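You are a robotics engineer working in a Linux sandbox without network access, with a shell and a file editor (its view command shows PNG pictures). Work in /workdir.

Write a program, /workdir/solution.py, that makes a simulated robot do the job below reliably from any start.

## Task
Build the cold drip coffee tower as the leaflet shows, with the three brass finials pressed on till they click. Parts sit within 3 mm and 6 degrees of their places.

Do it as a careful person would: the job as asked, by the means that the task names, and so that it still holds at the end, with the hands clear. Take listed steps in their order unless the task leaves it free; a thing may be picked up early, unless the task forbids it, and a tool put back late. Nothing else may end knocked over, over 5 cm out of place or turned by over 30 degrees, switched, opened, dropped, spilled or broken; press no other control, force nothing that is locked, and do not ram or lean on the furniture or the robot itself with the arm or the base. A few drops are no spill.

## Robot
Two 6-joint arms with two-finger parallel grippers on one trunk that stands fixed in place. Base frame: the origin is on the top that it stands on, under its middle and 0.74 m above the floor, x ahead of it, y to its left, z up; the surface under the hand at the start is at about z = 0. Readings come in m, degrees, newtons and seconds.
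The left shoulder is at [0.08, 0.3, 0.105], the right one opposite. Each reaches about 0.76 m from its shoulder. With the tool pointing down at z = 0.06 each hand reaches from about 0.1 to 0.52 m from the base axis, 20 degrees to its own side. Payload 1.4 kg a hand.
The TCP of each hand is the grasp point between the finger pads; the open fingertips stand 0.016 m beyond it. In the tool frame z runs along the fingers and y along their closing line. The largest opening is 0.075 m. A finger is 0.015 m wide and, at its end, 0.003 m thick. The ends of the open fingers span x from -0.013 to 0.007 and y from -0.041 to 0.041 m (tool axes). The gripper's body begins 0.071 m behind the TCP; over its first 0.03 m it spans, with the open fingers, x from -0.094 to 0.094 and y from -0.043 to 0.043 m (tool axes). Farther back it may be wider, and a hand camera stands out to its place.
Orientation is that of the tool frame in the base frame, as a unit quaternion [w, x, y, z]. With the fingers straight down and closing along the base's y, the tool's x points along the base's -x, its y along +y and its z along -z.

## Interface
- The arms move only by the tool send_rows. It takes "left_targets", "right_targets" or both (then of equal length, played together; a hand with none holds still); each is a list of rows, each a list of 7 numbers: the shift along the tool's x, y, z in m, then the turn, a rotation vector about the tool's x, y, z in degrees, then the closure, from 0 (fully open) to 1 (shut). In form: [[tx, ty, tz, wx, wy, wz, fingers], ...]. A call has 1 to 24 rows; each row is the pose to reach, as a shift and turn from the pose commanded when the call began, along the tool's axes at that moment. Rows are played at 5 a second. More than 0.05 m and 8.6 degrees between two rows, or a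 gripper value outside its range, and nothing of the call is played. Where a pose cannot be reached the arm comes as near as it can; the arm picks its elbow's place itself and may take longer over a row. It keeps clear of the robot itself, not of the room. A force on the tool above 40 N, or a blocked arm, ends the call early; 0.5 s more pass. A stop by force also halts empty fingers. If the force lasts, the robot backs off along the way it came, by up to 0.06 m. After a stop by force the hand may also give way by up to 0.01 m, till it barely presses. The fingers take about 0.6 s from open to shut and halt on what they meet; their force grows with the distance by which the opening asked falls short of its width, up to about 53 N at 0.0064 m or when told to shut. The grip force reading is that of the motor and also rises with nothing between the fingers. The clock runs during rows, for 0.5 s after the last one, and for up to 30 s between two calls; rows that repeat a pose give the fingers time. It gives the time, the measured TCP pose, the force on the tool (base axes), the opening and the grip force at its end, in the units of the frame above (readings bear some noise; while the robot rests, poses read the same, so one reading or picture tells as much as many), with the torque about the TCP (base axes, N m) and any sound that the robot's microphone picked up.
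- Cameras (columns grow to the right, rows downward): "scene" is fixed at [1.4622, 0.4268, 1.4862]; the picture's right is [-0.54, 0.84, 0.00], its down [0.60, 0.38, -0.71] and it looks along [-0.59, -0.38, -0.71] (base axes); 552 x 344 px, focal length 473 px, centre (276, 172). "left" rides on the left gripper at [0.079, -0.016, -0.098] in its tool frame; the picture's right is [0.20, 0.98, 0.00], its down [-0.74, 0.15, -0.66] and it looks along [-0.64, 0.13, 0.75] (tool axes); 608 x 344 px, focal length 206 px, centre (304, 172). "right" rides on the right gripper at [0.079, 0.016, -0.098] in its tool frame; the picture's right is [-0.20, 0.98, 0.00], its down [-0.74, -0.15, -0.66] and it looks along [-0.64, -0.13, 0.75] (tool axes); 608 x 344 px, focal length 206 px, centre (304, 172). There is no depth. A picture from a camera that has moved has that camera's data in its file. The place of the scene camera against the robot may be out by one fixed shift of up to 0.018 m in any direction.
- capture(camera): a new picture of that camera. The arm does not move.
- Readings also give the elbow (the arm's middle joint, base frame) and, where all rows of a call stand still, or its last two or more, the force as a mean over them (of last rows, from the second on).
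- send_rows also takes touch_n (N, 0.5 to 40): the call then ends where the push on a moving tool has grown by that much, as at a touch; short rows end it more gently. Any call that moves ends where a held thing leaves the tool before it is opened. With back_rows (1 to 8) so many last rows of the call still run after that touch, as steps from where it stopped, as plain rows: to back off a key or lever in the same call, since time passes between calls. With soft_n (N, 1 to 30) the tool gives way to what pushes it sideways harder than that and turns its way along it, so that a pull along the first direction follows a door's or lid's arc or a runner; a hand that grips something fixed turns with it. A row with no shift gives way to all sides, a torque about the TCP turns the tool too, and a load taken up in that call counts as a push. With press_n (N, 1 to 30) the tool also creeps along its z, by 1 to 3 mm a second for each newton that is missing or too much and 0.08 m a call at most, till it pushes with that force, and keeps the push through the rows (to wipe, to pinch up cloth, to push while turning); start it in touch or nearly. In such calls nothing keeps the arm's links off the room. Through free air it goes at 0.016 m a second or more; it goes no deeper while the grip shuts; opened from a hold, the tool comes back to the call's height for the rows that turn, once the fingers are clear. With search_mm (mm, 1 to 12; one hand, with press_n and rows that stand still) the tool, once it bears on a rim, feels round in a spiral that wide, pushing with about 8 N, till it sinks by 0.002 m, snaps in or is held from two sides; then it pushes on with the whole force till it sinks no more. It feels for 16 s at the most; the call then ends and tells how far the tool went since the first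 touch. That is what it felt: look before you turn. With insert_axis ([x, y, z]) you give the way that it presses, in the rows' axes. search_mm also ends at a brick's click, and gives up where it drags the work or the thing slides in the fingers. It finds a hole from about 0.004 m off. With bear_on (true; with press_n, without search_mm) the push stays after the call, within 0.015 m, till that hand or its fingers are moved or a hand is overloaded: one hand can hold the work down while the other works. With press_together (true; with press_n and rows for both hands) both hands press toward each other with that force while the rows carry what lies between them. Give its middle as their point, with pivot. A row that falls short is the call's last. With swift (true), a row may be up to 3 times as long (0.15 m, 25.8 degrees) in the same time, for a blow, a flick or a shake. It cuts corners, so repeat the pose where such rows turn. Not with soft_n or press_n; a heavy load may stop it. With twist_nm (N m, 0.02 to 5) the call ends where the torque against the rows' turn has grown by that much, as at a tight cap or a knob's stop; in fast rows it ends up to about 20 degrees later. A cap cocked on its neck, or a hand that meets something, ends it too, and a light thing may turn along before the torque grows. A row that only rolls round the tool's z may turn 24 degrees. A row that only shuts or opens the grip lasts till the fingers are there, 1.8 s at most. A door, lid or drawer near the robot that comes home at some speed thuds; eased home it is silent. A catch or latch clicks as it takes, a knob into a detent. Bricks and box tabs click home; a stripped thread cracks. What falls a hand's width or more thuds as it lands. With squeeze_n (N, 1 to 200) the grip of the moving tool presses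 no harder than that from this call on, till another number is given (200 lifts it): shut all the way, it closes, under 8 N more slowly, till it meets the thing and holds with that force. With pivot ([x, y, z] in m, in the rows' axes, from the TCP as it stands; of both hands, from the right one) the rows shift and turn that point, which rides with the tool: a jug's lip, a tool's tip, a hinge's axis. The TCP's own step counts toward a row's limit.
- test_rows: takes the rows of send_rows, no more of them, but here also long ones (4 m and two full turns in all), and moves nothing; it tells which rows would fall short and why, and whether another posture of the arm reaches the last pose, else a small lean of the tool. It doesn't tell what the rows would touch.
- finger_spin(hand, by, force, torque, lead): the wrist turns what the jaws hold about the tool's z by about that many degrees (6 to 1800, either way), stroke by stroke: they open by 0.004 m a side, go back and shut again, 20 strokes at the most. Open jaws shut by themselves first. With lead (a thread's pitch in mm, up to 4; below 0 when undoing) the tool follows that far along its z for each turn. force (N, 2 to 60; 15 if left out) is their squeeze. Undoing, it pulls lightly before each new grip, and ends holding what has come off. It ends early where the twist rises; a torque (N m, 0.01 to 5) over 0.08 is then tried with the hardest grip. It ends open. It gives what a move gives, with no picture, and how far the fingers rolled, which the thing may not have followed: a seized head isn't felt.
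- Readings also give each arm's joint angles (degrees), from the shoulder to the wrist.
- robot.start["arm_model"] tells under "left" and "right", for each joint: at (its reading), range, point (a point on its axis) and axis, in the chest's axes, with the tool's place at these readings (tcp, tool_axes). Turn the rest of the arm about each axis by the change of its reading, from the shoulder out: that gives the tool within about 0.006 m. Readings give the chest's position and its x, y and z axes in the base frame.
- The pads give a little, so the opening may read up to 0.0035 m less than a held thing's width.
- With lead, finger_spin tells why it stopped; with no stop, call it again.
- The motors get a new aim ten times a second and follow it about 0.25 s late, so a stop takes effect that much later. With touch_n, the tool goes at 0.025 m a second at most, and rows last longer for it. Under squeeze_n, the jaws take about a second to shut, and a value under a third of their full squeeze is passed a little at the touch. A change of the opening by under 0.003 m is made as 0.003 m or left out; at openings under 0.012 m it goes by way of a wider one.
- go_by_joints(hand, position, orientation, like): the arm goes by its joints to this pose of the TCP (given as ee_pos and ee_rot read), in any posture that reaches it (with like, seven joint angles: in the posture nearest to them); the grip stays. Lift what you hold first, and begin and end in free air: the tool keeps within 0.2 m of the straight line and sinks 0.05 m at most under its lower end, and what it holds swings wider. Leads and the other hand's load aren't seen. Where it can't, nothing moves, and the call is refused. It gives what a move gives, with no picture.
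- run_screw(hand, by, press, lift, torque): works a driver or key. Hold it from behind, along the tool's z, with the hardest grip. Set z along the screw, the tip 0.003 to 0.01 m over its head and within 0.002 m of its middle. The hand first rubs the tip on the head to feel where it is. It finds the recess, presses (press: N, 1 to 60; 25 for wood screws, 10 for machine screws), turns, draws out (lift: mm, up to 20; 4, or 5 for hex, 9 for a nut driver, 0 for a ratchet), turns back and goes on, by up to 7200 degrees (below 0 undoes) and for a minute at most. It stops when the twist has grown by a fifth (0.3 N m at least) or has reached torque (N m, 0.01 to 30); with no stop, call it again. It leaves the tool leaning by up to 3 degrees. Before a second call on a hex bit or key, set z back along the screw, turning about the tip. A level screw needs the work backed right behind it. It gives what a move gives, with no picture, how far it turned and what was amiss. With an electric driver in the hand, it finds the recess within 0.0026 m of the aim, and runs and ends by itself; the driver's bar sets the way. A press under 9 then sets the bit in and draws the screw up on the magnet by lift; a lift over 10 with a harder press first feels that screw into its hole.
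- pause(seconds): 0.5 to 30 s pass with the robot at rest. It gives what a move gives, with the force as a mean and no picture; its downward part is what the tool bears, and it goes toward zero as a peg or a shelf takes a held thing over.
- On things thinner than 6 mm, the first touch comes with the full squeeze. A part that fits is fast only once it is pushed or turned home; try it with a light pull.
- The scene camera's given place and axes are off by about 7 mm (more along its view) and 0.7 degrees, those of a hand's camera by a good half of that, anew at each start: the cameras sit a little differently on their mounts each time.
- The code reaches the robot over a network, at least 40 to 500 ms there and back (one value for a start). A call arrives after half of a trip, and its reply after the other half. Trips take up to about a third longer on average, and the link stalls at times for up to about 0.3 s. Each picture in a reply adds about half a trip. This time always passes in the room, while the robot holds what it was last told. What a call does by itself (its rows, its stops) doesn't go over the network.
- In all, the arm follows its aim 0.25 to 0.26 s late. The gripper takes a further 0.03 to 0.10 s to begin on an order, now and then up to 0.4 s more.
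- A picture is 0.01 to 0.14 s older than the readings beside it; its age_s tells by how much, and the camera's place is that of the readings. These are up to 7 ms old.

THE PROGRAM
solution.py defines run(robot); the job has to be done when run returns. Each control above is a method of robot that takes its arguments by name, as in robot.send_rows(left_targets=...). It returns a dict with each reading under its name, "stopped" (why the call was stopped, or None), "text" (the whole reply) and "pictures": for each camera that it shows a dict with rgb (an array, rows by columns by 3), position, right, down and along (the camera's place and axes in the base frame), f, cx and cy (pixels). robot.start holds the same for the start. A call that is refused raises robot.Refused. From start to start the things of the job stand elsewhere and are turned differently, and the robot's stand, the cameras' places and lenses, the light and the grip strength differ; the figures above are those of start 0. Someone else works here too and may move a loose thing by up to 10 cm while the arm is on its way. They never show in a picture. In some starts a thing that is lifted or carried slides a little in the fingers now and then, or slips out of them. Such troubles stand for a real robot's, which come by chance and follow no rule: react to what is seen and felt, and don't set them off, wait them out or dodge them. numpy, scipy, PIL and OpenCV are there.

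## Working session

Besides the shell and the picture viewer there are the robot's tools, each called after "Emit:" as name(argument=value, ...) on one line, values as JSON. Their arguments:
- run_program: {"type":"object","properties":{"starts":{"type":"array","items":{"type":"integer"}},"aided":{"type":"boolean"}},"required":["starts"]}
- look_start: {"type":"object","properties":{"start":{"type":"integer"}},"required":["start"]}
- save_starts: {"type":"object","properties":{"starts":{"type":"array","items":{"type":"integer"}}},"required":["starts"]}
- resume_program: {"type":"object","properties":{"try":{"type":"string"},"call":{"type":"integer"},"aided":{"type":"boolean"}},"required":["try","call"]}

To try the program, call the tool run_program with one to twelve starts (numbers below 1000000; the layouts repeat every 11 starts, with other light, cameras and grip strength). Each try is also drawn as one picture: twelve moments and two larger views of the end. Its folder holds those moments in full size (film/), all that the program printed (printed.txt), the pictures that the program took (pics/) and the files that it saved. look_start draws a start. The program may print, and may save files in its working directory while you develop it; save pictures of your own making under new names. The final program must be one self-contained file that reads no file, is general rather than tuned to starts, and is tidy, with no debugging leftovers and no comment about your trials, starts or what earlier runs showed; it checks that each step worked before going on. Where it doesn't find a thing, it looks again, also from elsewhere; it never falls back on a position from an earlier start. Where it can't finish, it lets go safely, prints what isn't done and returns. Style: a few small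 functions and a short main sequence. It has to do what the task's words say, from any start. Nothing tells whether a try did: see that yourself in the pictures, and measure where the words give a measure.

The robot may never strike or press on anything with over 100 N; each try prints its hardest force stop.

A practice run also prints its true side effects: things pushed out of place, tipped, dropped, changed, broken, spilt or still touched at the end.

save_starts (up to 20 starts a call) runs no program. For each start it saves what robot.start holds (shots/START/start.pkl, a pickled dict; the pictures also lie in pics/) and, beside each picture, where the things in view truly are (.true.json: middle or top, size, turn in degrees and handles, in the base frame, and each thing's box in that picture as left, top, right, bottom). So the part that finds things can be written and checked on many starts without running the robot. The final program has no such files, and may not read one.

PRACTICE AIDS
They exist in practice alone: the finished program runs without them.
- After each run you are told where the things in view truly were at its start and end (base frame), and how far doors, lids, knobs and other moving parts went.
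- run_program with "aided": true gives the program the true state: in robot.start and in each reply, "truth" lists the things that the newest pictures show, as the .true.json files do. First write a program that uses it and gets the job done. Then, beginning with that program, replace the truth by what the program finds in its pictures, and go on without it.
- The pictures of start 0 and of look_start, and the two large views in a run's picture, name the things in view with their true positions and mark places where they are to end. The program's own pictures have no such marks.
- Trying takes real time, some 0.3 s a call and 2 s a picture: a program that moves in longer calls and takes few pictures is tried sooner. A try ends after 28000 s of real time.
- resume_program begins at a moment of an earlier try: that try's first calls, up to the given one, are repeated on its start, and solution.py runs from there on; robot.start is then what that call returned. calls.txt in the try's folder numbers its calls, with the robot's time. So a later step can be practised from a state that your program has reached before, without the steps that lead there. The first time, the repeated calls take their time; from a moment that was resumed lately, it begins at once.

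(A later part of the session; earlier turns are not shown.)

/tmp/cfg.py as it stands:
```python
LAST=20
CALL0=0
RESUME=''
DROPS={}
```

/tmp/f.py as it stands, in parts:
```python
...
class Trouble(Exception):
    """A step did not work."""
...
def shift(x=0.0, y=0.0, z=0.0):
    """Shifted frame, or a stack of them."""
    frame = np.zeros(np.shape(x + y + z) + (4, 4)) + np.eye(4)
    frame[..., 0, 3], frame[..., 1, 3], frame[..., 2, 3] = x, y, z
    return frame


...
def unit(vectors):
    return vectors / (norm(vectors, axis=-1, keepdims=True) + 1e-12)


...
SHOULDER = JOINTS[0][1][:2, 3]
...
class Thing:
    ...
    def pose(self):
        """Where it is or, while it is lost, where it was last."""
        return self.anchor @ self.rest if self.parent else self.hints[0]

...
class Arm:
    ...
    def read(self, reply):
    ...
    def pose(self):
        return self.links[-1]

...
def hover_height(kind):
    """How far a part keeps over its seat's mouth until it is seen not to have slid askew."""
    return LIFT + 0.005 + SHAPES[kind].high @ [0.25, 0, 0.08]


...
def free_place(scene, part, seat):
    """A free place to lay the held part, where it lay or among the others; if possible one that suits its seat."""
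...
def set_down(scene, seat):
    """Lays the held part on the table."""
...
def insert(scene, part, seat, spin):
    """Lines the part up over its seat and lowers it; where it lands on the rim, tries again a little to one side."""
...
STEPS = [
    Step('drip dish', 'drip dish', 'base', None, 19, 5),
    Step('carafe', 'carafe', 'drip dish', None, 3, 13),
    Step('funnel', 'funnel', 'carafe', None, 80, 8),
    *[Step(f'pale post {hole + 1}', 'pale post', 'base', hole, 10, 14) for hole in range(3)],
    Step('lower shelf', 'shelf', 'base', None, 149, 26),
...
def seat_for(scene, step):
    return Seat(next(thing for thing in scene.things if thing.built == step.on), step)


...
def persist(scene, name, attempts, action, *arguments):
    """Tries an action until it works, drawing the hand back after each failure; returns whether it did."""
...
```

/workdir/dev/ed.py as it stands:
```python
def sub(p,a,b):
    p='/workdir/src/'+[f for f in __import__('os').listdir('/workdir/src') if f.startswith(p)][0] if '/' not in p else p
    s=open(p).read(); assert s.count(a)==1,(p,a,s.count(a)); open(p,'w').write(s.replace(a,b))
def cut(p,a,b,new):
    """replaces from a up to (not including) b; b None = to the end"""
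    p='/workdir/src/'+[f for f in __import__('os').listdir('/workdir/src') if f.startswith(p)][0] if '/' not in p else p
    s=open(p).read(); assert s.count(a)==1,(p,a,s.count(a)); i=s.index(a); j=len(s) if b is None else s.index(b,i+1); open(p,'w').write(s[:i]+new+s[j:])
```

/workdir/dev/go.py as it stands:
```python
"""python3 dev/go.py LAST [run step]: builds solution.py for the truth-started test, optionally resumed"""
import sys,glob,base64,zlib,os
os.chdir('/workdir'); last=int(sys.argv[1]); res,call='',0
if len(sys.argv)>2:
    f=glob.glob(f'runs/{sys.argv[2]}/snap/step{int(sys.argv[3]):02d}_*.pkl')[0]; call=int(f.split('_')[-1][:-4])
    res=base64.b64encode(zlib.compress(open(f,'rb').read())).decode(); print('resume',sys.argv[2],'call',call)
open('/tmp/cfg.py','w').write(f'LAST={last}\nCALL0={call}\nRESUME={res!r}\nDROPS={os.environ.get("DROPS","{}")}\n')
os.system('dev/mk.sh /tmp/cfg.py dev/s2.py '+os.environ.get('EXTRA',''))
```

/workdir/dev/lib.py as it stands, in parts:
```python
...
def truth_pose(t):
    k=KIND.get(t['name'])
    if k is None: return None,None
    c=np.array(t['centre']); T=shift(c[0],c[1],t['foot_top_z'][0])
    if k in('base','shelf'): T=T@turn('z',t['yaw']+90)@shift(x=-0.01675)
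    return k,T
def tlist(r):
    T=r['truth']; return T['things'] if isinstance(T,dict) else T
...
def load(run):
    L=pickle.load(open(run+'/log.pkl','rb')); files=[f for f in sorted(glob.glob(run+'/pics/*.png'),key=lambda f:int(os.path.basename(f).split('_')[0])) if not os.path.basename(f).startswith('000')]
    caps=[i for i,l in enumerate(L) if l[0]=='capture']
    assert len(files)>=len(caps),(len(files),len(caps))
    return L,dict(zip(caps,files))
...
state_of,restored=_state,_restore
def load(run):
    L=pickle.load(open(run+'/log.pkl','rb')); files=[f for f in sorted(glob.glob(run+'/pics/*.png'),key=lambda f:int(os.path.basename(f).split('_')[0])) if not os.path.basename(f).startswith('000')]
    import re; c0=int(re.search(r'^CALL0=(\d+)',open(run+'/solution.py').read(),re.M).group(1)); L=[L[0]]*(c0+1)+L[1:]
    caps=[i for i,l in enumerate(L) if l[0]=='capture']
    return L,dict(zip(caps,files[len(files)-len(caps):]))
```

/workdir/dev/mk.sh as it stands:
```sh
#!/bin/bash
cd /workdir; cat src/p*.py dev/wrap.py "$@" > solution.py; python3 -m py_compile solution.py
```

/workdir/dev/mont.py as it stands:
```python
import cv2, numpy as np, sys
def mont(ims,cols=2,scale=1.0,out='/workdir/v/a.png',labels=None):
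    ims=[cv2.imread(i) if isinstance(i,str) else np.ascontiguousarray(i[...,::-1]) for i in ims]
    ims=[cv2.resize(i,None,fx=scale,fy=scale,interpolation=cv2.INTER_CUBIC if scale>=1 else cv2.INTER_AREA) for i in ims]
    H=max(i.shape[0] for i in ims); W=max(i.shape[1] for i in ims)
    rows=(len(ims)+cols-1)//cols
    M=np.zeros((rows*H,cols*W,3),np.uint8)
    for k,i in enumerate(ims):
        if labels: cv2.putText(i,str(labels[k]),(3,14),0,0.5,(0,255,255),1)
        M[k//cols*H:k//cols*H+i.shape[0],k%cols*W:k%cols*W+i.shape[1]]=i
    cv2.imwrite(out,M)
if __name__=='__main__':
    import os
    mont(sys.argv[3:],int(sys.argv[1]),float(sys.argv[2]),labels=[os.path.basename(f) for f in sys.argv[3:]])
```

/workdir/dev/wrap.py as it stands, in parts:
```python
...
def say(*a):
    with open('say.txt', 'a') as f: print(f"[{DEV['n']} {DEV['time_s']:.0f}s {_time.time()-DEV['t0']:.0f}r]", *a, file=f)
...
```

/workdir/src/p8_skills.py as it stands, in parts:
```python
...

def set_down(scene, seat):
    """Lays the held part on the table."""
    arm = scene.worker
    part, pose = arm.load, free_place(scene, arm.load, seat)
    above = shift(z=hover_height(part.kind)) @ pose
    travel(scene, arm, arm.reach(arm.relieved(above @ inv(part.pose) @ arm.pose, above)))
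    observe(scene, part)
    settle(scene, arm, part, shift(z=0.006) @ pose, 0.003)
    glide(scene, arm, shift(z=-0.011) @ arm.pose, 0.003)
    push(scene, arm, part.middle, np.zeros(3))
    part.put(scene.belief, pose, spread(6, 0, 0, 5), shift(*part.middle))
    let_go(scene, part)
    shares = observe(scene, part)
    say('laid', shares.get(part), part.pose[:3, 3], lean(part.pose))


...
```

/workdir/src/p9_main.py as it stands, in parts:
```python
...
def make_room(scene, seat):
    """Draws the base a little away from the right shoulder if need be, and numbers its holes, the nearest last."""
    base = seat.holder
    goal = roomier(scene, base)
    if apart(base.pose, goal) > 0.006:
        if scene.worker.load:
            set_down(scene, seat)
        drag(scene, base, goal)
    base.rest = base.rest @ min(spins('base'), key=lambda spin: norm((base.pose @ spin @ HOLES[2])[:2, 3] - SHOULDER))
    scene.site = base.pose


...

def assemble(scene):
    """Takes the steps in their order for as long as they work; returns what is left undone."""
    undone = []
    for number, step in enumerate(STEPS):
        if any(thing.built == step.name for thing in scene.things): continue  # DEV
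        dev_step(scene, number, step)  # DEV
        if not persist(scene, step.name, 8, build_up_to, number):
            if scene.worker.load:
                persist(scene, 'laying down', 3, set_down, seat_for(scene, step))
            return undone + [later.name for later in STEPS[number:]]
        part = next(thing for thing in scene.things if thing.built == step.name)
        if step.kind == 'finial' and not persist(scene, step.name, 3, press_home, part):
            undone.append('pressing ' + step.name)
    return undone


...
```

```bash
cd /workdir; diff -r src /tmp/src_bak12 && echo same; for s in 85 86 87 88 89 90 91 92; do f=runs/045_start$s/say.txt; echo "$s snaps $(grep -c 'heard: .*snap' $f) thuds $(grep -c 'thud' $f) stops $(grep -c STOPPED $f) downs $(grep -c '] down' $f) | $(grep '] after' $f | tail -1 | cut -c1-90)"; done; ls runs/045_start85/film; python3 - <<'E'
import sys,glob,cv2,numpy as np,os
sys.path.insert(0,'/workdir/dev')
from mont import mont
ims=[];lab=[]
for s in range(85,93):
    fs=sorted(glob.glob(f'/workdir/runs/045_start{s}/pics/*.png'),key=lambda f:int(os.path.basename(f).split('_')[0]))
    f=[f for f in fs if 'left' in f][-1]
    ims.append(cv2.imread(f)[...,::-1][0:260,100:480]); lab.append(s)
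mont(ims,4,0.9,labels=lab)
E
```

```text
same
85 snaps 3 thuds 0 stops 0 downs 27 | [767 1142s 1017r] after [0.88 0.68 0.81 0.68] [-0.9 -0.5 -0. ] 0.4 sd [0.3 0.2 0.3] lag [ 
86 snaps 3 thuds 0 stops 0 downs 27 | [773 1163s 1018r] after [0.76 0.74 0.93 0.66] [-1.2  0.1 -0.6] 0.6 sd [0.4 0.2 0.3] lag [ 
87 snaps 3 thuds 0 stops 0 downs 27 | [744 1272s 1077r] after [0.73 0.78 0.81 0.66] [-0.7  0.9 -1.2] 0.5 sd [0.3 0.2 0.2] lag [-
88 snaps 3 thuds 0 stops 0 downs 27 | [739 1274s 1090r] after [0.76 0.73 0.97 0.77] [-0.1  0.8 -1.4] 0.5 sd [0.5 0.4 0.4] lag [-
89 snaps 3 thuds 0 stops 1 downs 32 | [885 1575s 1308r] after [0.77 0.69 0.65 0.76] [-0.7  1.2  0.7] 0.6 sd [0.3 0.3 0.3] lag [-
90 snaps 3 thuds 0 stops 2 downs 27 | [829 1350s 1153r] after [0.7  0.85 0.76 0.73] [-1.  -1.  -0.7] 0.6 sd [0.3 0.2 0.2] lag [-
91 snaps 3 thuds 0 stops 0 downs 27 | [753 1137s 1013r] after [0.75 0.85 0.8  0.61] [ 0.3 -0.2 -0.7] 0.6 sd [0.3 0.2 0.3] lag [ 
92 snaps 3 thuds 0 stops 1 downs 27 | [818 1483s 1189r] after [0.73 0.79 1.   0.84] [ 0.3  1.5 -1.5] 1.2 sd [0.2 0.1 0.4] lag [ 
00_0s.png
01_34s.png
02_96s.png
03_141s.png
04_202s.png
05_282s.png
06_442s.png
07_610s.png
08_797s.png
09_935s.png
10_1092s.png
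11_1151s.png
```

View /workdir/v/a.png

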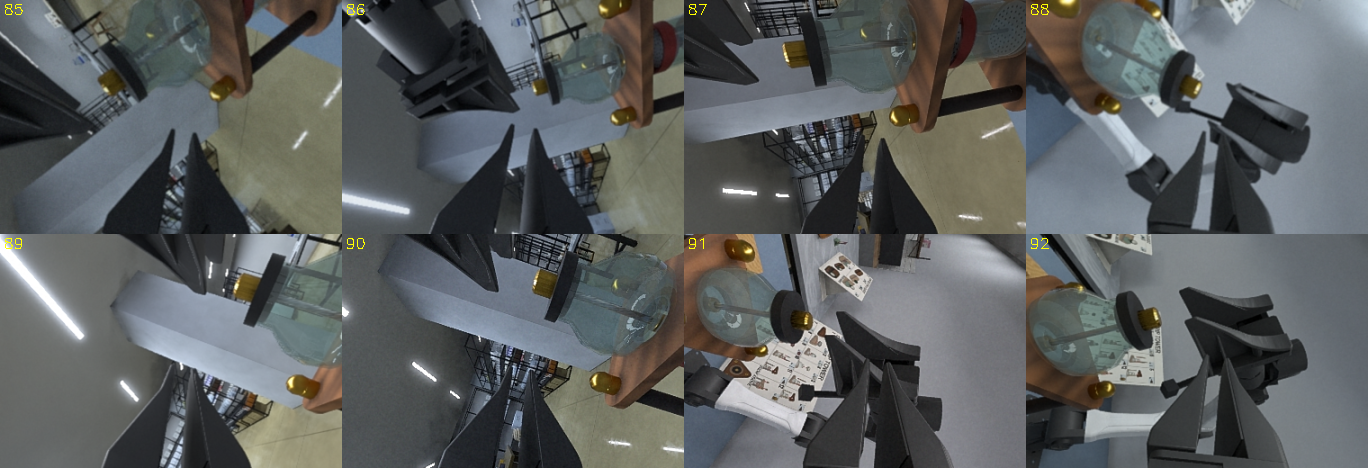

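```bash
cd /workdir; export OMP_NUM_THREADS=1 OPENBLAS_NUM_THREADS=1; grep -h STOPPED runs/045_*/say.txt | cut -c1-140; cat > /tmp/m.py <<'E'
exec(open('/workdir/dev/lib.py').read())
for run in sorted(glob.glob('runs/*')):
    if not os.path.exists(run+'/log.pkl'): continue
    L=pickle.load(open(run+'/log.pkl','rb')); T=[r for _,_,r in L if r.get('truth')]
    if not T: continue
    last={}
    for r in T:
        for t in tlist(r):
            k,P=truth_pose(t)
            if k=='shelf': k='shelf%d'%(P[2,3]>0.1)+'%d'%(P[2,3]>0.2)
            if k: last[k]=P
    if 'base' not in last or 'globe' not in last or last['globe'][2,3]<0.2: continue
    b=last['base'][:2,3]
    print(run[5:],' '.join(f"{k[:7]} {1000*norm(P[:2,3]-b):.1f}" for k,P in last.items() if 'post' not in k and k not in('finial','base') and norm(P[:2,3]-b)<0.02))
print(tlist(T[-1])[0] if T else '')
E
python3 /tmp/m.py; ls shots | head -3; python3 -c "
import json,glob
f=sorted(glob.glob('/workdir/shots/*/pics/*scene*.true.json'))[0]; d=json.load(open(f)); print(f, type(d)); print({k:(v if k!='things' else v[:1]) for k,v in d.items()} if isinstance(d,dict) else d[:1])" | cut -c1-1200
```

```text
[509 926s 739r] STOPPED stopped in row 7 (right hand): the held thing left the tool; the commanded pose is now the measured one
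[230 407s 362r] STOPPED stopped in row 5 (right hand): the held thing left the tool; the commanded pose is now the measured one
[253 445s 387r] STOPPED stopped in row 8 (right hand): the held thing left the tool; the commanded pose is now the measured one
[287 531s 410r] STOPPED stopped in row 6 (right hand): the held thing left the tool; the commanded pose is now the measured one
0
1
10
/workdir/shots/0/pics/000_scene.true.json <class 'dict'>
{'time_s': 0.0, 'things': [{'name': 'tower base', 'centre': [0.26, -0.222, 0.012], 'size': [0.173, 0.157, 0.024], 'yaw': 88.0, 'tilt': 0, 'foot_top_z': [0.0, 0.024], 'box': [272, 176, 310, 210]}]}Traceback (most recent call last):
  File "/tmp/m.py", line 4, in <module>
    L=pickle.load(open(run+'/log.pkl','rb')); T=[r for _,_,r in L if r.get('truth')]
                                                       ^^^^^
ValueError: too many values to unpack (expected 3)
```

View /workdir/start0/pics/000_scene.png

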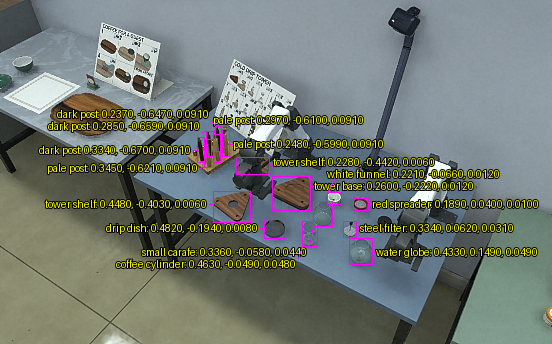

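```bash
cd /workdir; export OMP_NUM_THREADS=1 OPENBLAS_NUM_THREADS=1; cat > /tmp/m.py <<'E'
exec(open('/workdir/dev/lib.py').read())
N=None
names=['drip dish','carafe','coffee cylinder','filter','spreader','globe','lid']
T={85:((274,-243,78),(291,-246),(289,-247),(292,-247),(292,-248),(292,-247),(291,-246),N),
86:((280,-285,94),(298,-285),(296,-284),(298,-284),(299,-284),(298,-284),(298,-285),N),
87:((307,-285,95),(324,-285),(324,-284),(324,-284),(325,-284),(325,-283),(325,-285),(324,-286)),
88:((263,-224,70),(279,-228),(278,-229),(279,-230),(280,-230),N,(279,-229),(277,-229)),
89:((265,-247,58),(279,-256),(278,-255),(279,-256),(279,-255),(278,-256),(279,-257),N),
90:((298,-283,87),(315,-284),(314,-284),(315,-284),(316,-283),(315,-284),(316,-285),(317,-286)),
91:((282,-266,101),(300,-262),(298,-263),(300,-262),(301,-262),(300,-262),(300,-264),(299,-263)),
92:((287,-280,64),(302,-288),(302,-288),(303,-287),(304,-286),N,(302,-288),(302,-288))}
rows={n:[] for n in names}
for s,t in T.items():
    run=f'runs/045_start{s}'; x,y,a=t[0]; axis=np.array([x,y])+16.75*np.array([np.cos(np.radians(a-90)),np.sin(np.radians(a-90))])
    f=sorted(glob.glob(run+'/snap/[0-9]*.pkl'),key=lambda f:int(os.path.basename(f).split('_')[0]))[-1]
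    sc=restored(pickle.load(open(f,'rb'))); B={th.built or th.kind:th for th in sc.things}
    for n,p in zip(names,t[1:]):
        if p: rows[n].append(np.r_[np.array(p)-axis,1000*(B[n].pose[:2,3]-B['base'].pose[:2,3]),1000*(B[n].pose[:2,3]-B[n].parent.pose[:2,3])])
for n,r in rows.items():
    r=np.array(r); e=r[:,:2]-r[:,2:4]
    print(f'{n:16s} true mean',r[:,:2].mean(0).round(1),'rms',np.sqrt((r[:,:2]**2).sum(1).mean()).round(1),'| believed mean',r[:,2:4].mean(0).round(1),'rms',np.sqrt((r[:,2:4]**2).sum(1).mean()).round(1),'| true-believed rms',np.sqrt((e**2).sum(1).mean()).round(1),'| believed to holder',r[:,4:].mean(0).round(1))
E
python3 /tmp/m.py
```

```text
drip dish        true mean [ 0.5 -0.1] rms 1.3 | believed mean [-0.5 -0.7] rms 1.6 | true-believed rms 1.8 | believed to holder [-0.5 -0.7]
carafe           true mean [-0.6 -0.1] rms 1.0 | believed mean [-1.  -0.1] rms 1.9 | true-believed rms 1.7 | believed to holder [-0.5  0.6]
coffee cylinder  true mean [ 0.8 -0.1] rms 1.1 | believed mean [ 1.  -0.8] rms 1.8 | true-believed rms 1.5 | believed to holder [0.  0.2]
filter           true mean [1.5 0.2] rms 1.9 | believed mean [ 2.  -1.1] rms 3.0 | true-believed rms 2.1 | believed to holder [ 1.  -0.3]
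spreader         true mean [0.8 0.1] rms 1.4 | believed mean [ 1.2 -0.3] rms 2.0 | true-believed rms 1.9 | believed to holder [0.1 0.4]
globe            true mean [ 0.8 -0.7] rms 1.4 | believed mean [ 2.  -0.1] rms 3.0 | true-believed rms 2.8 | believed to holder [-0.   0.6]
lid              true mean [ 0.3 -0.9] rms 2.0 | believed mean [ 1.2 -0.3] rms 2.5 | true-believed rms 2.1 | believed to holder [-0.6 -0.2]
```

```bash
cd /workdir; export OMP_NUM_THREADS=1 OPENBLAS_NUM_THREADS=1; cat > /tmp/m2.py <<'E'
exec(open('/workdir/dev/lib.py').read())
import re
R={}
for run in sorted(glob.glob('runs/045_*')+glob.glob('runs/036_*')+glob.glob('runs/035_*')):
    step=None; rec={}
    for l in open(run+'/say.txt'):
        m=re.search(r'STEP (.*)',l)
        if m: step=next(s for s in STEPS if s.name==m.group(1))
        m=re.match(r'\[(\d+) .*?\] (near|down|after) \[.*?\] \[(.*?)\]',l)
        if m and step.name in('lower shelf','coffee cylinder','filter','spreader','upper shelf','globe','lid'): rec[step,m.group(2)]=(int(m.group(1)),np.array([*map(float,m.group(3).split())]))
    for (step,tag),(n,off) in rec.items():
        sc=restored(pickle.load(open(glob.glob(f'{run}/snap/{n:03d}_*.pkl')[0],'rb'))); seat=seat_for(sc,step)
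        w=(seat.pose[:3,:3]@off)[:2]; u=unit(seat.pose[:2,3]-SHOULDER)
        R.setdefault(step.name,{}).setdefault(tag,[]).append([w@u,w@[-u[1],u[0]]])
for k,v in R.items(): print(f'{k:16s}',' | '.join(f'{t} {np.mean(a,0).round(1)} sd {np.std(a,0).round(1)}' for t,a in v.items()))
E
python3 /tmp/m2.py
```

```text
lower shelf      near [ 0.2 -0. ] sd [0.4 0.5] | down [ 0.5 -0. ] sd [0.5 0.5] | after [ 0.1 -0.1] sd [0.3 0.5]
coffee cylinder  near [ 0. -0.] sd [0.6 0.4] | down [0.4 0.4] sd [0.5 0.5] | after [0.  0.1] sd [0.6 0.6]
filter           near [-0.   0.1] sd [1.  0.5] | down [ 1.  -0.2] sd [0.6 0.5] | after [ 0.8 -0.2] sd [0.6 0.5]
spreader         near [-0.1 -0.2] sd [0.5 0.4] | down [-0.3  0. ] sd [0.7 0.4] | after [-0.8  0.3] sd [0.6 0.4]
upper shelf      near [0.2 0. ] sd [0.6 0.4] | down [ 0.3 -0.1] sd [0.4 0.4] | after [-0.1  0.1] sd [0.4 0.4]
globe            near [0.4 0.1] sd [1.  0.9] | down [-0.3  0.1] sd [1.1 0.9] | after [0.1 0.2] sd [1.  0.6]
lid              near [0.1 0. ] sd [0.6 0.5] | down [ 0.2 -0. ] sd [0.7 0.7] | after [-0.2  0.2] sd [0.5 0.6]
```

```bash
cd /workdir; cat > /tmp/edit4.py <<'E'
exec(open('/workdir/dev/ed.py').read())
sub('p8','''def set_down(scene, seat):
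    """Lays the held part on the table."""
    arm = scene.worker
    part, pose = arm.load, free_place(scene, arm.load, seat)
    above = shift(z=hover_height(part.kind)) @ pose
''','''def set_down(scene, seat, back=False):
    """Lays the held part on a free place on the table, or puts it back where it was taken from."""
    arm, part = scene.worker, scene.worker.load
    pose = part.hints[0] if back else free_place(scene, part, seat)
    above = shift(z=hover_height(part.kind) + 0.014 * back) @ pose
''')
sub('p9','''def assemble(scene):
''','''def empty_hand(scene, step):
    if scene.worker.load:
        set_down(scene, seat_for(scene, step), back=scene.failures > 0)


def assemble(scene):
''')
sub('p9',"""            if scene.worker.load:
                persist(scene, 'laying down', 3, set_down, seat_for(scene, step))
""","""            persist(scene, 'laying down', 3, empty_hand, step)
""")
E
python3 /tmp/edit4.py; cat > /tmp/ex3.py <<'E'
_hover=hover
def hover(scene,part,seat,spin):
    if scene.failures==0: _hover(scene,part,seat,spin)
    raise Trouble('test refusal')
E
ls runs/041_start82/snap | grep step; EXTRA=/tmp/ex3.py python3 dev/go.py 20 041_start82 3
```

```text
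step00_25.pkl
step01_77.pkl
step02_117.pkl
step03_151.pkl
step04_179.pkl
step05_210.pkl
step06_239.pkl
resume 041_start82 call 151
```

Emit:
resume_program(try="041_start82", call=151)

```text
start 82: the program ran to its end; ended at 340 s after 51 calls; force stops 0; side effects: none; picture: runs/046_start82/film.png
truly, at the start (base frame, m): tower base middle [0.231, -0.28, 0.012], turned 100.0 degrees; drip dish middle [0.335, -0.112, 0.008], turned 84.0 degrees; small carafe middle [0.196, -0.09, 0.044], turned 98.0 degrees; white funnel middle [0.003, -0.172, 0.012], turned 61.0 degrees; pale post middle [0.164, -0.597, 0.091], turned 92.0 degrees; dark post middle [0.166, -0.647, 0.091], turned 92.0 degrees; pale post middle [0.114, -0.599, 0.091], turned 92.0 degrees; dark post middle [0.116, -0.649, 0.091], turned 92.0 degrees; pale post middle [0.064, -0.6, 0.091], turned 92.0 degrees; dark post middle [0.066, -0.65, 0.091], turned 92.0 degrees; tower shelf middle [0.299, -0.496, 0.006], turned 87.0 degrees; tower shelf middle [0.108, -0.475, 0.006], turned 90.0 degrees; coffee cylinder middle [0.314, -0.013, 0.048], turned 93.0 degrees; steel filter middle [0.21, 0.017, 0.031], turned 78.0 degrees; red spreader middle [0.1, -0.004, 0.01], turned 118.0 degrees; water globe middle [0.325, 0.098, 0.049], turned 62.0 degrees
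truly, at the end (base frame, m): tower base middle [0.271, -0.279, 0.012], turned 100.0 degrees; drip dish middle [0.289, -0.276, 0.027], turned 48.0 degrees; small carafe middle [0.288, -0.276, 0.066], turned 48.0 degrees; white funnel middle [0.288, -0.276, 0.114], turned -91.0 degrees; pale post middle [0.164, -0.597, 0.091], turned 92.0 degrees; dark post middle [0.166, -0.647, 0.091], turned 92.0 degrees; pale post middle [0.114, -0.599, 0.091], turned 92.0 degrees; dark post middle [0.116, -0.649, 0.091], turned 92.0 degrees; pale post middle [0.012, -0.499, 0.009], turned 72.0 degrees; dark post middle [0.066, -0.65, 0.091], turned 92.0 degrees; tower shelf middle [0.299, -0.496, 0.006], turned 87.0 degrees; tower shelf middle [0.108, -0.475, 0.006], turned 90.0 degrees; coffee cylinder middle [0.314, -0.013, 0.048], turned 93.0 degrees; steel filter middle [0.21, 0.017, 0.031], turned 78.0 degrees; red spreader middle [0.1, -0.004, 0.01], turned 118.0 degrees; water globe middle [0.325, 0.098, 0.049], turned 62.0 degrees
pale post 1: test refusal
pale post 1: test refusal
pale post 1: test refusal
pale post 1: test refusal
pale post 1: test refusal
pale post 1: test refusal
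pale post 1: test refusal
pale post 1: test refusal
laying down: there is no place to lay the pale post
undone ['pale post 1', 'pale post 2', 'pale post 3', 'lower shelf', 'coffee cylinder', 'filter', 'spreader', 'dark post 1', 'dark post 2', 'dark post 3', 'upper shelf', 'finial 1', 'finial 2', 'finial 3', 'globe', 'lid', 'needle']
cpu 6 real 127
```

```bash
cd /workdir; ls; ls src dev; ls -d 0* tries/* 2>/dev/null | tail; wc -l src/* solution.py
```

```text
__pycache__
dev
pics
runs
say.txt
shots
solution.py
src
start0
v
dev:
a1.py
a10.py
a11.py
a12.py
a13.py
a14.py
a2.py
a3.py
a4.py
a5.py
a6.py
a7.py
a8.py
a9.py
base0.py
bench.py
bias.py
bl.py
c1.py
c2.py
c3.py
cam.py
cam2.py
ctr.py
cv.py
dry.py
dry2.py
e1.py
e2.py
e3.py
e4.py
e5.py
e6.py
ed.py
err.py
err2.py
f1.py
fake.py
fell.py
final.py
final_v1.py
first.py
go.py
hov.py
kin.py
kreg.py
lag.py
lf.py
lf2.py
lf3.py
lib.py
lids.py
lifts.py
lk.py
lk2.py
lock.py
meas.py
mk.sh
mont.py
moved.py
n1.py
n2.py
n3.py
prof.py
pv.py
r2.py
reach.py
rect.py
refind.py
refind2.py
reobs.py
rep.py
s1.py
s2.py
s3.py
s4.py
shadow.py
shapefit.py
shares.py
show.py
slid.py
slide.py
st.py
sur.py
sur2.py
sur3.py
sv.py
t1.py
t2.py
t3.py
t4.py
t5.py
t6.py
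t7.py
t8.py
t9.py
vis0.py
why.py
wrap.py

src:
p1_frames.py
p2_shapes.py
p3_belief.py
p4_vision.py
p5_scene.py
p6_motion.py
p7_finding.py
p8_skills.py
p9_main.py
   154 src/p1_frames.py
   174 src/p2_shapes.py
   215 src/p3_belief.py
   221 src/p4_vision.py
   214 src/p5_scene.py
   103 src/p6_motion.py
   250 src/p7_finding.py
   483 src/p8_skills.py
   168 src/p9_main.py
  2073 solution.py
  4055 total
```

```bash
cd /workdir; cat src/p9_main.py; ls runs | tail -5; ls runs/046*; cat runs/046*/say.txt | tail -40
```

```text
# ---------------------------------------------------------------- the job

# What goes on what; in millimetres, the height of its foot over that of its holder, and how deep it engages.
Step = collections.namedtuple('Step', 'name kind on hole height depth')
STEPS = [
    Step('drip dish', 'drip dish', 'base', None, 19, 5),
    Step('carafe', 'carafe', 'drip dish', None, 3, 13),
    Step('funnel', 'funnel', 'carafe', None, 80, 8),
    *[Step(f'pale post {hole + 1}', 'pale post', 'base', hole, 10, 14) for hole in range(3)],
    Step('lower shelf', 'shelf', 'base', None, 149, 26),
    Step('coffee cylinder', 'coffee cylinder', 'lower shelf', None, -8, 20),
    Step('filter', 'filter', 'coffee cylinder', None, 24, 71),
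    Step('spreader', 'spreader', 'coffee cylinder', None, 89, 6),
    *[Step(f'dark post {hole + 1}', 'dark post', 'lower shelf', hole, 12, 14) for hole in range(3)],
    Step('upper shelf', 'shelf', 'lower shelf', None, 127, 22),
    *[Step(f'finial {hole + 1}', 'finial', 'upper shelf', hole, 12, 10) for hole in range(3)],
    Step('globe', 'globe', 'upper shelf', None, -4, 16),
    Step('lid', 'lid', 'globe', None, 92, 6),
    Step('needle', 'needle', 'lid', None, -87, 104),
]


class Seat:
    """The place where a part belongs, riding on its holder."""

    def __init__(self, holder, step):
        self.holder, self.kind, self.depth = holder, step.kind, step.depth * MM
        # How much too high a seated part may seem; a post's height in the fingers is the hardest to see.
        self.slack = 0.008 if 'post' in step.kind else np.clip(self.depth / 2, 0.003, 0.0055)
        self.offset = shift(z=step.height * MM) @ (np.eye(4) if step.hole is None else HOLES[step.hole])

    @property
    def pose(self):
        return self.holder.pose @ self.offset

    @property
    def mouth(self):
        return (self.pose @ shift(z=self.depth))[:3, 3]

    def holds(self, part, height):
        """Whether a part is in the seat, and not beside it, down to about this height."""
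        off = misfit(part, self)
        return off[2] < height + self.slack and norm(off[:2]) < 0.0036 + 2 * norm(doubt(part, self))


def roomier(scene, base):
    """A pose close to the base's own, and clear of other things, in which the arm is least cramped as it builds."""
    x, y, angle = np.mgrid[-0.045:0.046:0.005, -0.045:0.046:0.005, -24:25:4].reshape(3, -1)
    moved = np.hypot(x, y) + 0.0003 * abs(angle)
    poses, moved = (shift(x, y) @ base.pose @ turn('z', angle))[moved < 0.046], moved[moved < 0.046]
    reach = norm((poses[:, None] @ [np.eye(4), *HOLES])[..., :2, 3] - SHOULDER, axis=-1)
    gap = np.concatenate([scene.gap(base, some) for some in np.array_split(poses, 50)])
    merit = np.minimum(reach[:, 1:].min(1), 0.19) + 0.5 * np.minimum(reach[:, 0], 0.235) - 0.15 * moved
    return poses[np.argmax(merit - 2 * np.maximum(0.02 - gap, 0))]


def drag(scene, base, goal):
    """Takes the base by the web on its leading side and draws it over the table."""
    arm = scene.worker = scene.arms['right']
    space, start, options = open_space(scene, arm, 'base', base), base.pose, []
    for spin, side, tilt in itertools.product(spins('base'), (90, -90), GRIPS['base'].tilts):
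        hold = spin @ grasp('base', side, tilt)
        ease = space.ease(np.array([[shift(z=z) @ pose @ hold for pose in (start, goal) for z in (0, 0.025)]]))[0]
        leading = unit(hold[:2, 3]) @ unit((inv(start) @ goal)[:2, 3])
        options.append((min(ease, 1) + 0.3 * leading - 0.005 * tilt - 9 * (ease <= 0), hold))
    merit, hold = max(options, key=lambda option: option[0])
    say('drag', merit, start[:3, 3], to_twist(inv(start) @ goal))
    take_hold(scene, base, hold)
    for share in np.linspace(0, 1, 2 + int(apart(start, goal) / 0.005))[1:]:
        eased = start @ from_twist(share * to_twist(inv(start) @ goal)) @ shift(z=0.003)
        settle(scene, arm, arm.fingers, eased @ hold, 0.004)
        say('dragging', round(share, 2), (to_twist(inv(goal @ hold) @ arm.pose) * 1000).round(1), arm.reply['right_ft_force'], arm.opening, (arm.command - arm.joints).round(1))
    push(scene, arm, goal[:3, 3], np.zeros(3))
    base.put(scene.belief, goal, spread(6, 0, 0, 6))
    let_go(scene, base)
    shares = observe(scene, base)
    say('dragged', shares.get(base), to_twist(inv(goal) @ base.pose))


def make_room(scene, seat):
    """Draws the base a little away from the right shoulder if need be, and numbers its holes, the nearest last."""
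    base = seat.holder
    goal = roomier(scene, base)
    if apart(base.pose, goal) > 0.006:
        if scene.worker.load:
            set_down(scene, seat)
        drag(scene, base, goal)
    base.rest = base.rest @ min(spins('base'), key=lambda spin: norm((base.pose @ spin @ HOLES[2])[:2, 3] - SHOULDER))
    scene.site = base.pose


def seat_for(scene, step):
    return Seat(next(thing for thing in scene.things if thing.built == step.on), step)


def build(scene, step):
    """Puts the step's part in its place, going on from wherever an earlier attempt has left things."""
    seat = seat_for(scene, step)
    parts = [thing for thing in scene.every(step.kind) if not thing.built]
    for thing in [seat.holder, *parts]:
        if not thing.known:
            relocate(scene, thing.root)
    park(scene, scene.arms['left'])
    if step is STEPS[0] and (scene.site is None or apart(seat.holder.pose, scene.site) > 0.02):
        make_room(scene, seat)
    if not scene.worker.load:
        pick(scene, *choose(scene, [part for part in parts if part.hints][:1] or parts, seat))
    part = scene.worker.load
    place(scene, part, seat)
    part.built = step.name


def build_up_to(scene, number):
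    """Builds a step, and before it any earlier one whose part has gone missing."""
    for step in STEPS[:number + 1]:
        if not any(thing.built == step.name for thing in scene.things):
            build(scene, step)


def persist(scene, name, attempts, action, *arguments):
    """Tries an action until it works, drawing the hand back after each failure; returns whether it did."""
    for attempt in range(attempts):
        scene.failures = attempt
        try:
            action(scene, *arguments)
            return True
        except (Trouble, ValueError, scene.robot.Refused) as trouble:
            print(f'{name}: {trouble}')
            say('TROUBLE', name, trouble, _tb.format_exc() if isinstance(trouble, ValueError) else '')
        arm = scene.worker
        arm.loosen(3)
        with contextlib.suppress(Trouble, scene.robot.Refused):
            if not arm.load:
                set_jaws(scene, arm, arm.opening + 0.016 * (arm.closure == 1))
            withdraw(scene)
        if scene.knocks >= 3:
            break
    return False


def empty_hand(scene, step):
    if scene.worker.load:
        set_down(scene, seat_for(scene, step), back=scene.failures > 0)


def assemble(scene):
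    """Takes the steps in their order for as long as they work; returns what is left undone."""
    undone = []
    for number, step in enumerate(STEPS):
        if any(thing.built == step.name for thing in scene.things): continue  # DEV
        dev_step(scene, number, step)  # DEV
        if not persist(scene, step.name, 8, build_up_to, number):
            persist(scene, 'laying down', 3, empty_hand, step)
            return undone + [later.name for later in STEPS[number:]]
        part = next(thing for thing in scene.things if thing.built == step.name)
        if step.kind == 'finial' and not persist(scene, step.name, 3, press_home, part):
            undone.append('pressing ' + step.name)
    return undone


def run(robot):
    scene = Scene(robot)
    for hand, arm in scene.arms.items():
        View(scene, arm, robot.start['pictures'][hand]).fit(arm.fingers)
    undone = assemble(scene) if persist(scene, 'survey', 3, survey) else [step.name for step in STEPS]
    for arm in scene.arms.values():
        persist(scene, 'parking', 3, park, arm)
    print('Not done: ' + ', '.join(undone) if undone else 'The tower is built.')
045_start89
045_start90
045_start91
045_start92
046_start82
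calls.txt
film
film.png
log.pkl
pics
printed.txt
say.txt
snap
solution.py
[151 0s 79r] STEP pale post 1
[153 251s 82r] choose pale post [25.      0.7703  1.1043] [ 0.0695 -0.6043  0.008 ] 0
[157 261s 85r] pick [0.94 0.97] [-11.6   4.5  78.9  20.4  53.8  -0.5]
[160 264s 86r] pick [1.   0.93] [-0.9 -1.2 39.1  2.5  0.2 -4.9]
[163 268s 88r] closed 0.0165 [-0.  -0.4 -0.1 -1.7  4.9  3. ]
[165 271s 90r] lifted 0.0165 0.43 [0. 0. 0. 0. 0. 0.]
[171 287s 99r] hover [0.92 0.55 0.73 0.86] [ 6.9  2.7 46.7] 2.0 sd [0.7 0.5 0.5] lag [ 0.2  0.1 -0.3  0.1 -0.2  0.1]
[171 287s 99r] TROUBLE pale post 1 test refusal 
[174 296s 103r] TROUBLE pale post 1 test refusal 
[176 298s 104r] TROUBLE pale post 1 test refusal 
[178 300s 105r] TROUBLE pale post 1 test refusal 
[180 303s 106r] TROUBLE pale post 1 test refusal 
[182 305s 107r] TROUBLE pale post 1 test refusal 
[184 308s 109r] TROUBLE pale post 1 test refusal 
[186 310s 110r] TROUBLE pale post 1 test refusal 
[187 312s 112r] TROUBLE laying down there is no place to lay the pale post 
[199 334s 126r] laid 0.0 [ 0.0729 -0.598   0.0071] 1.241195695920316
```

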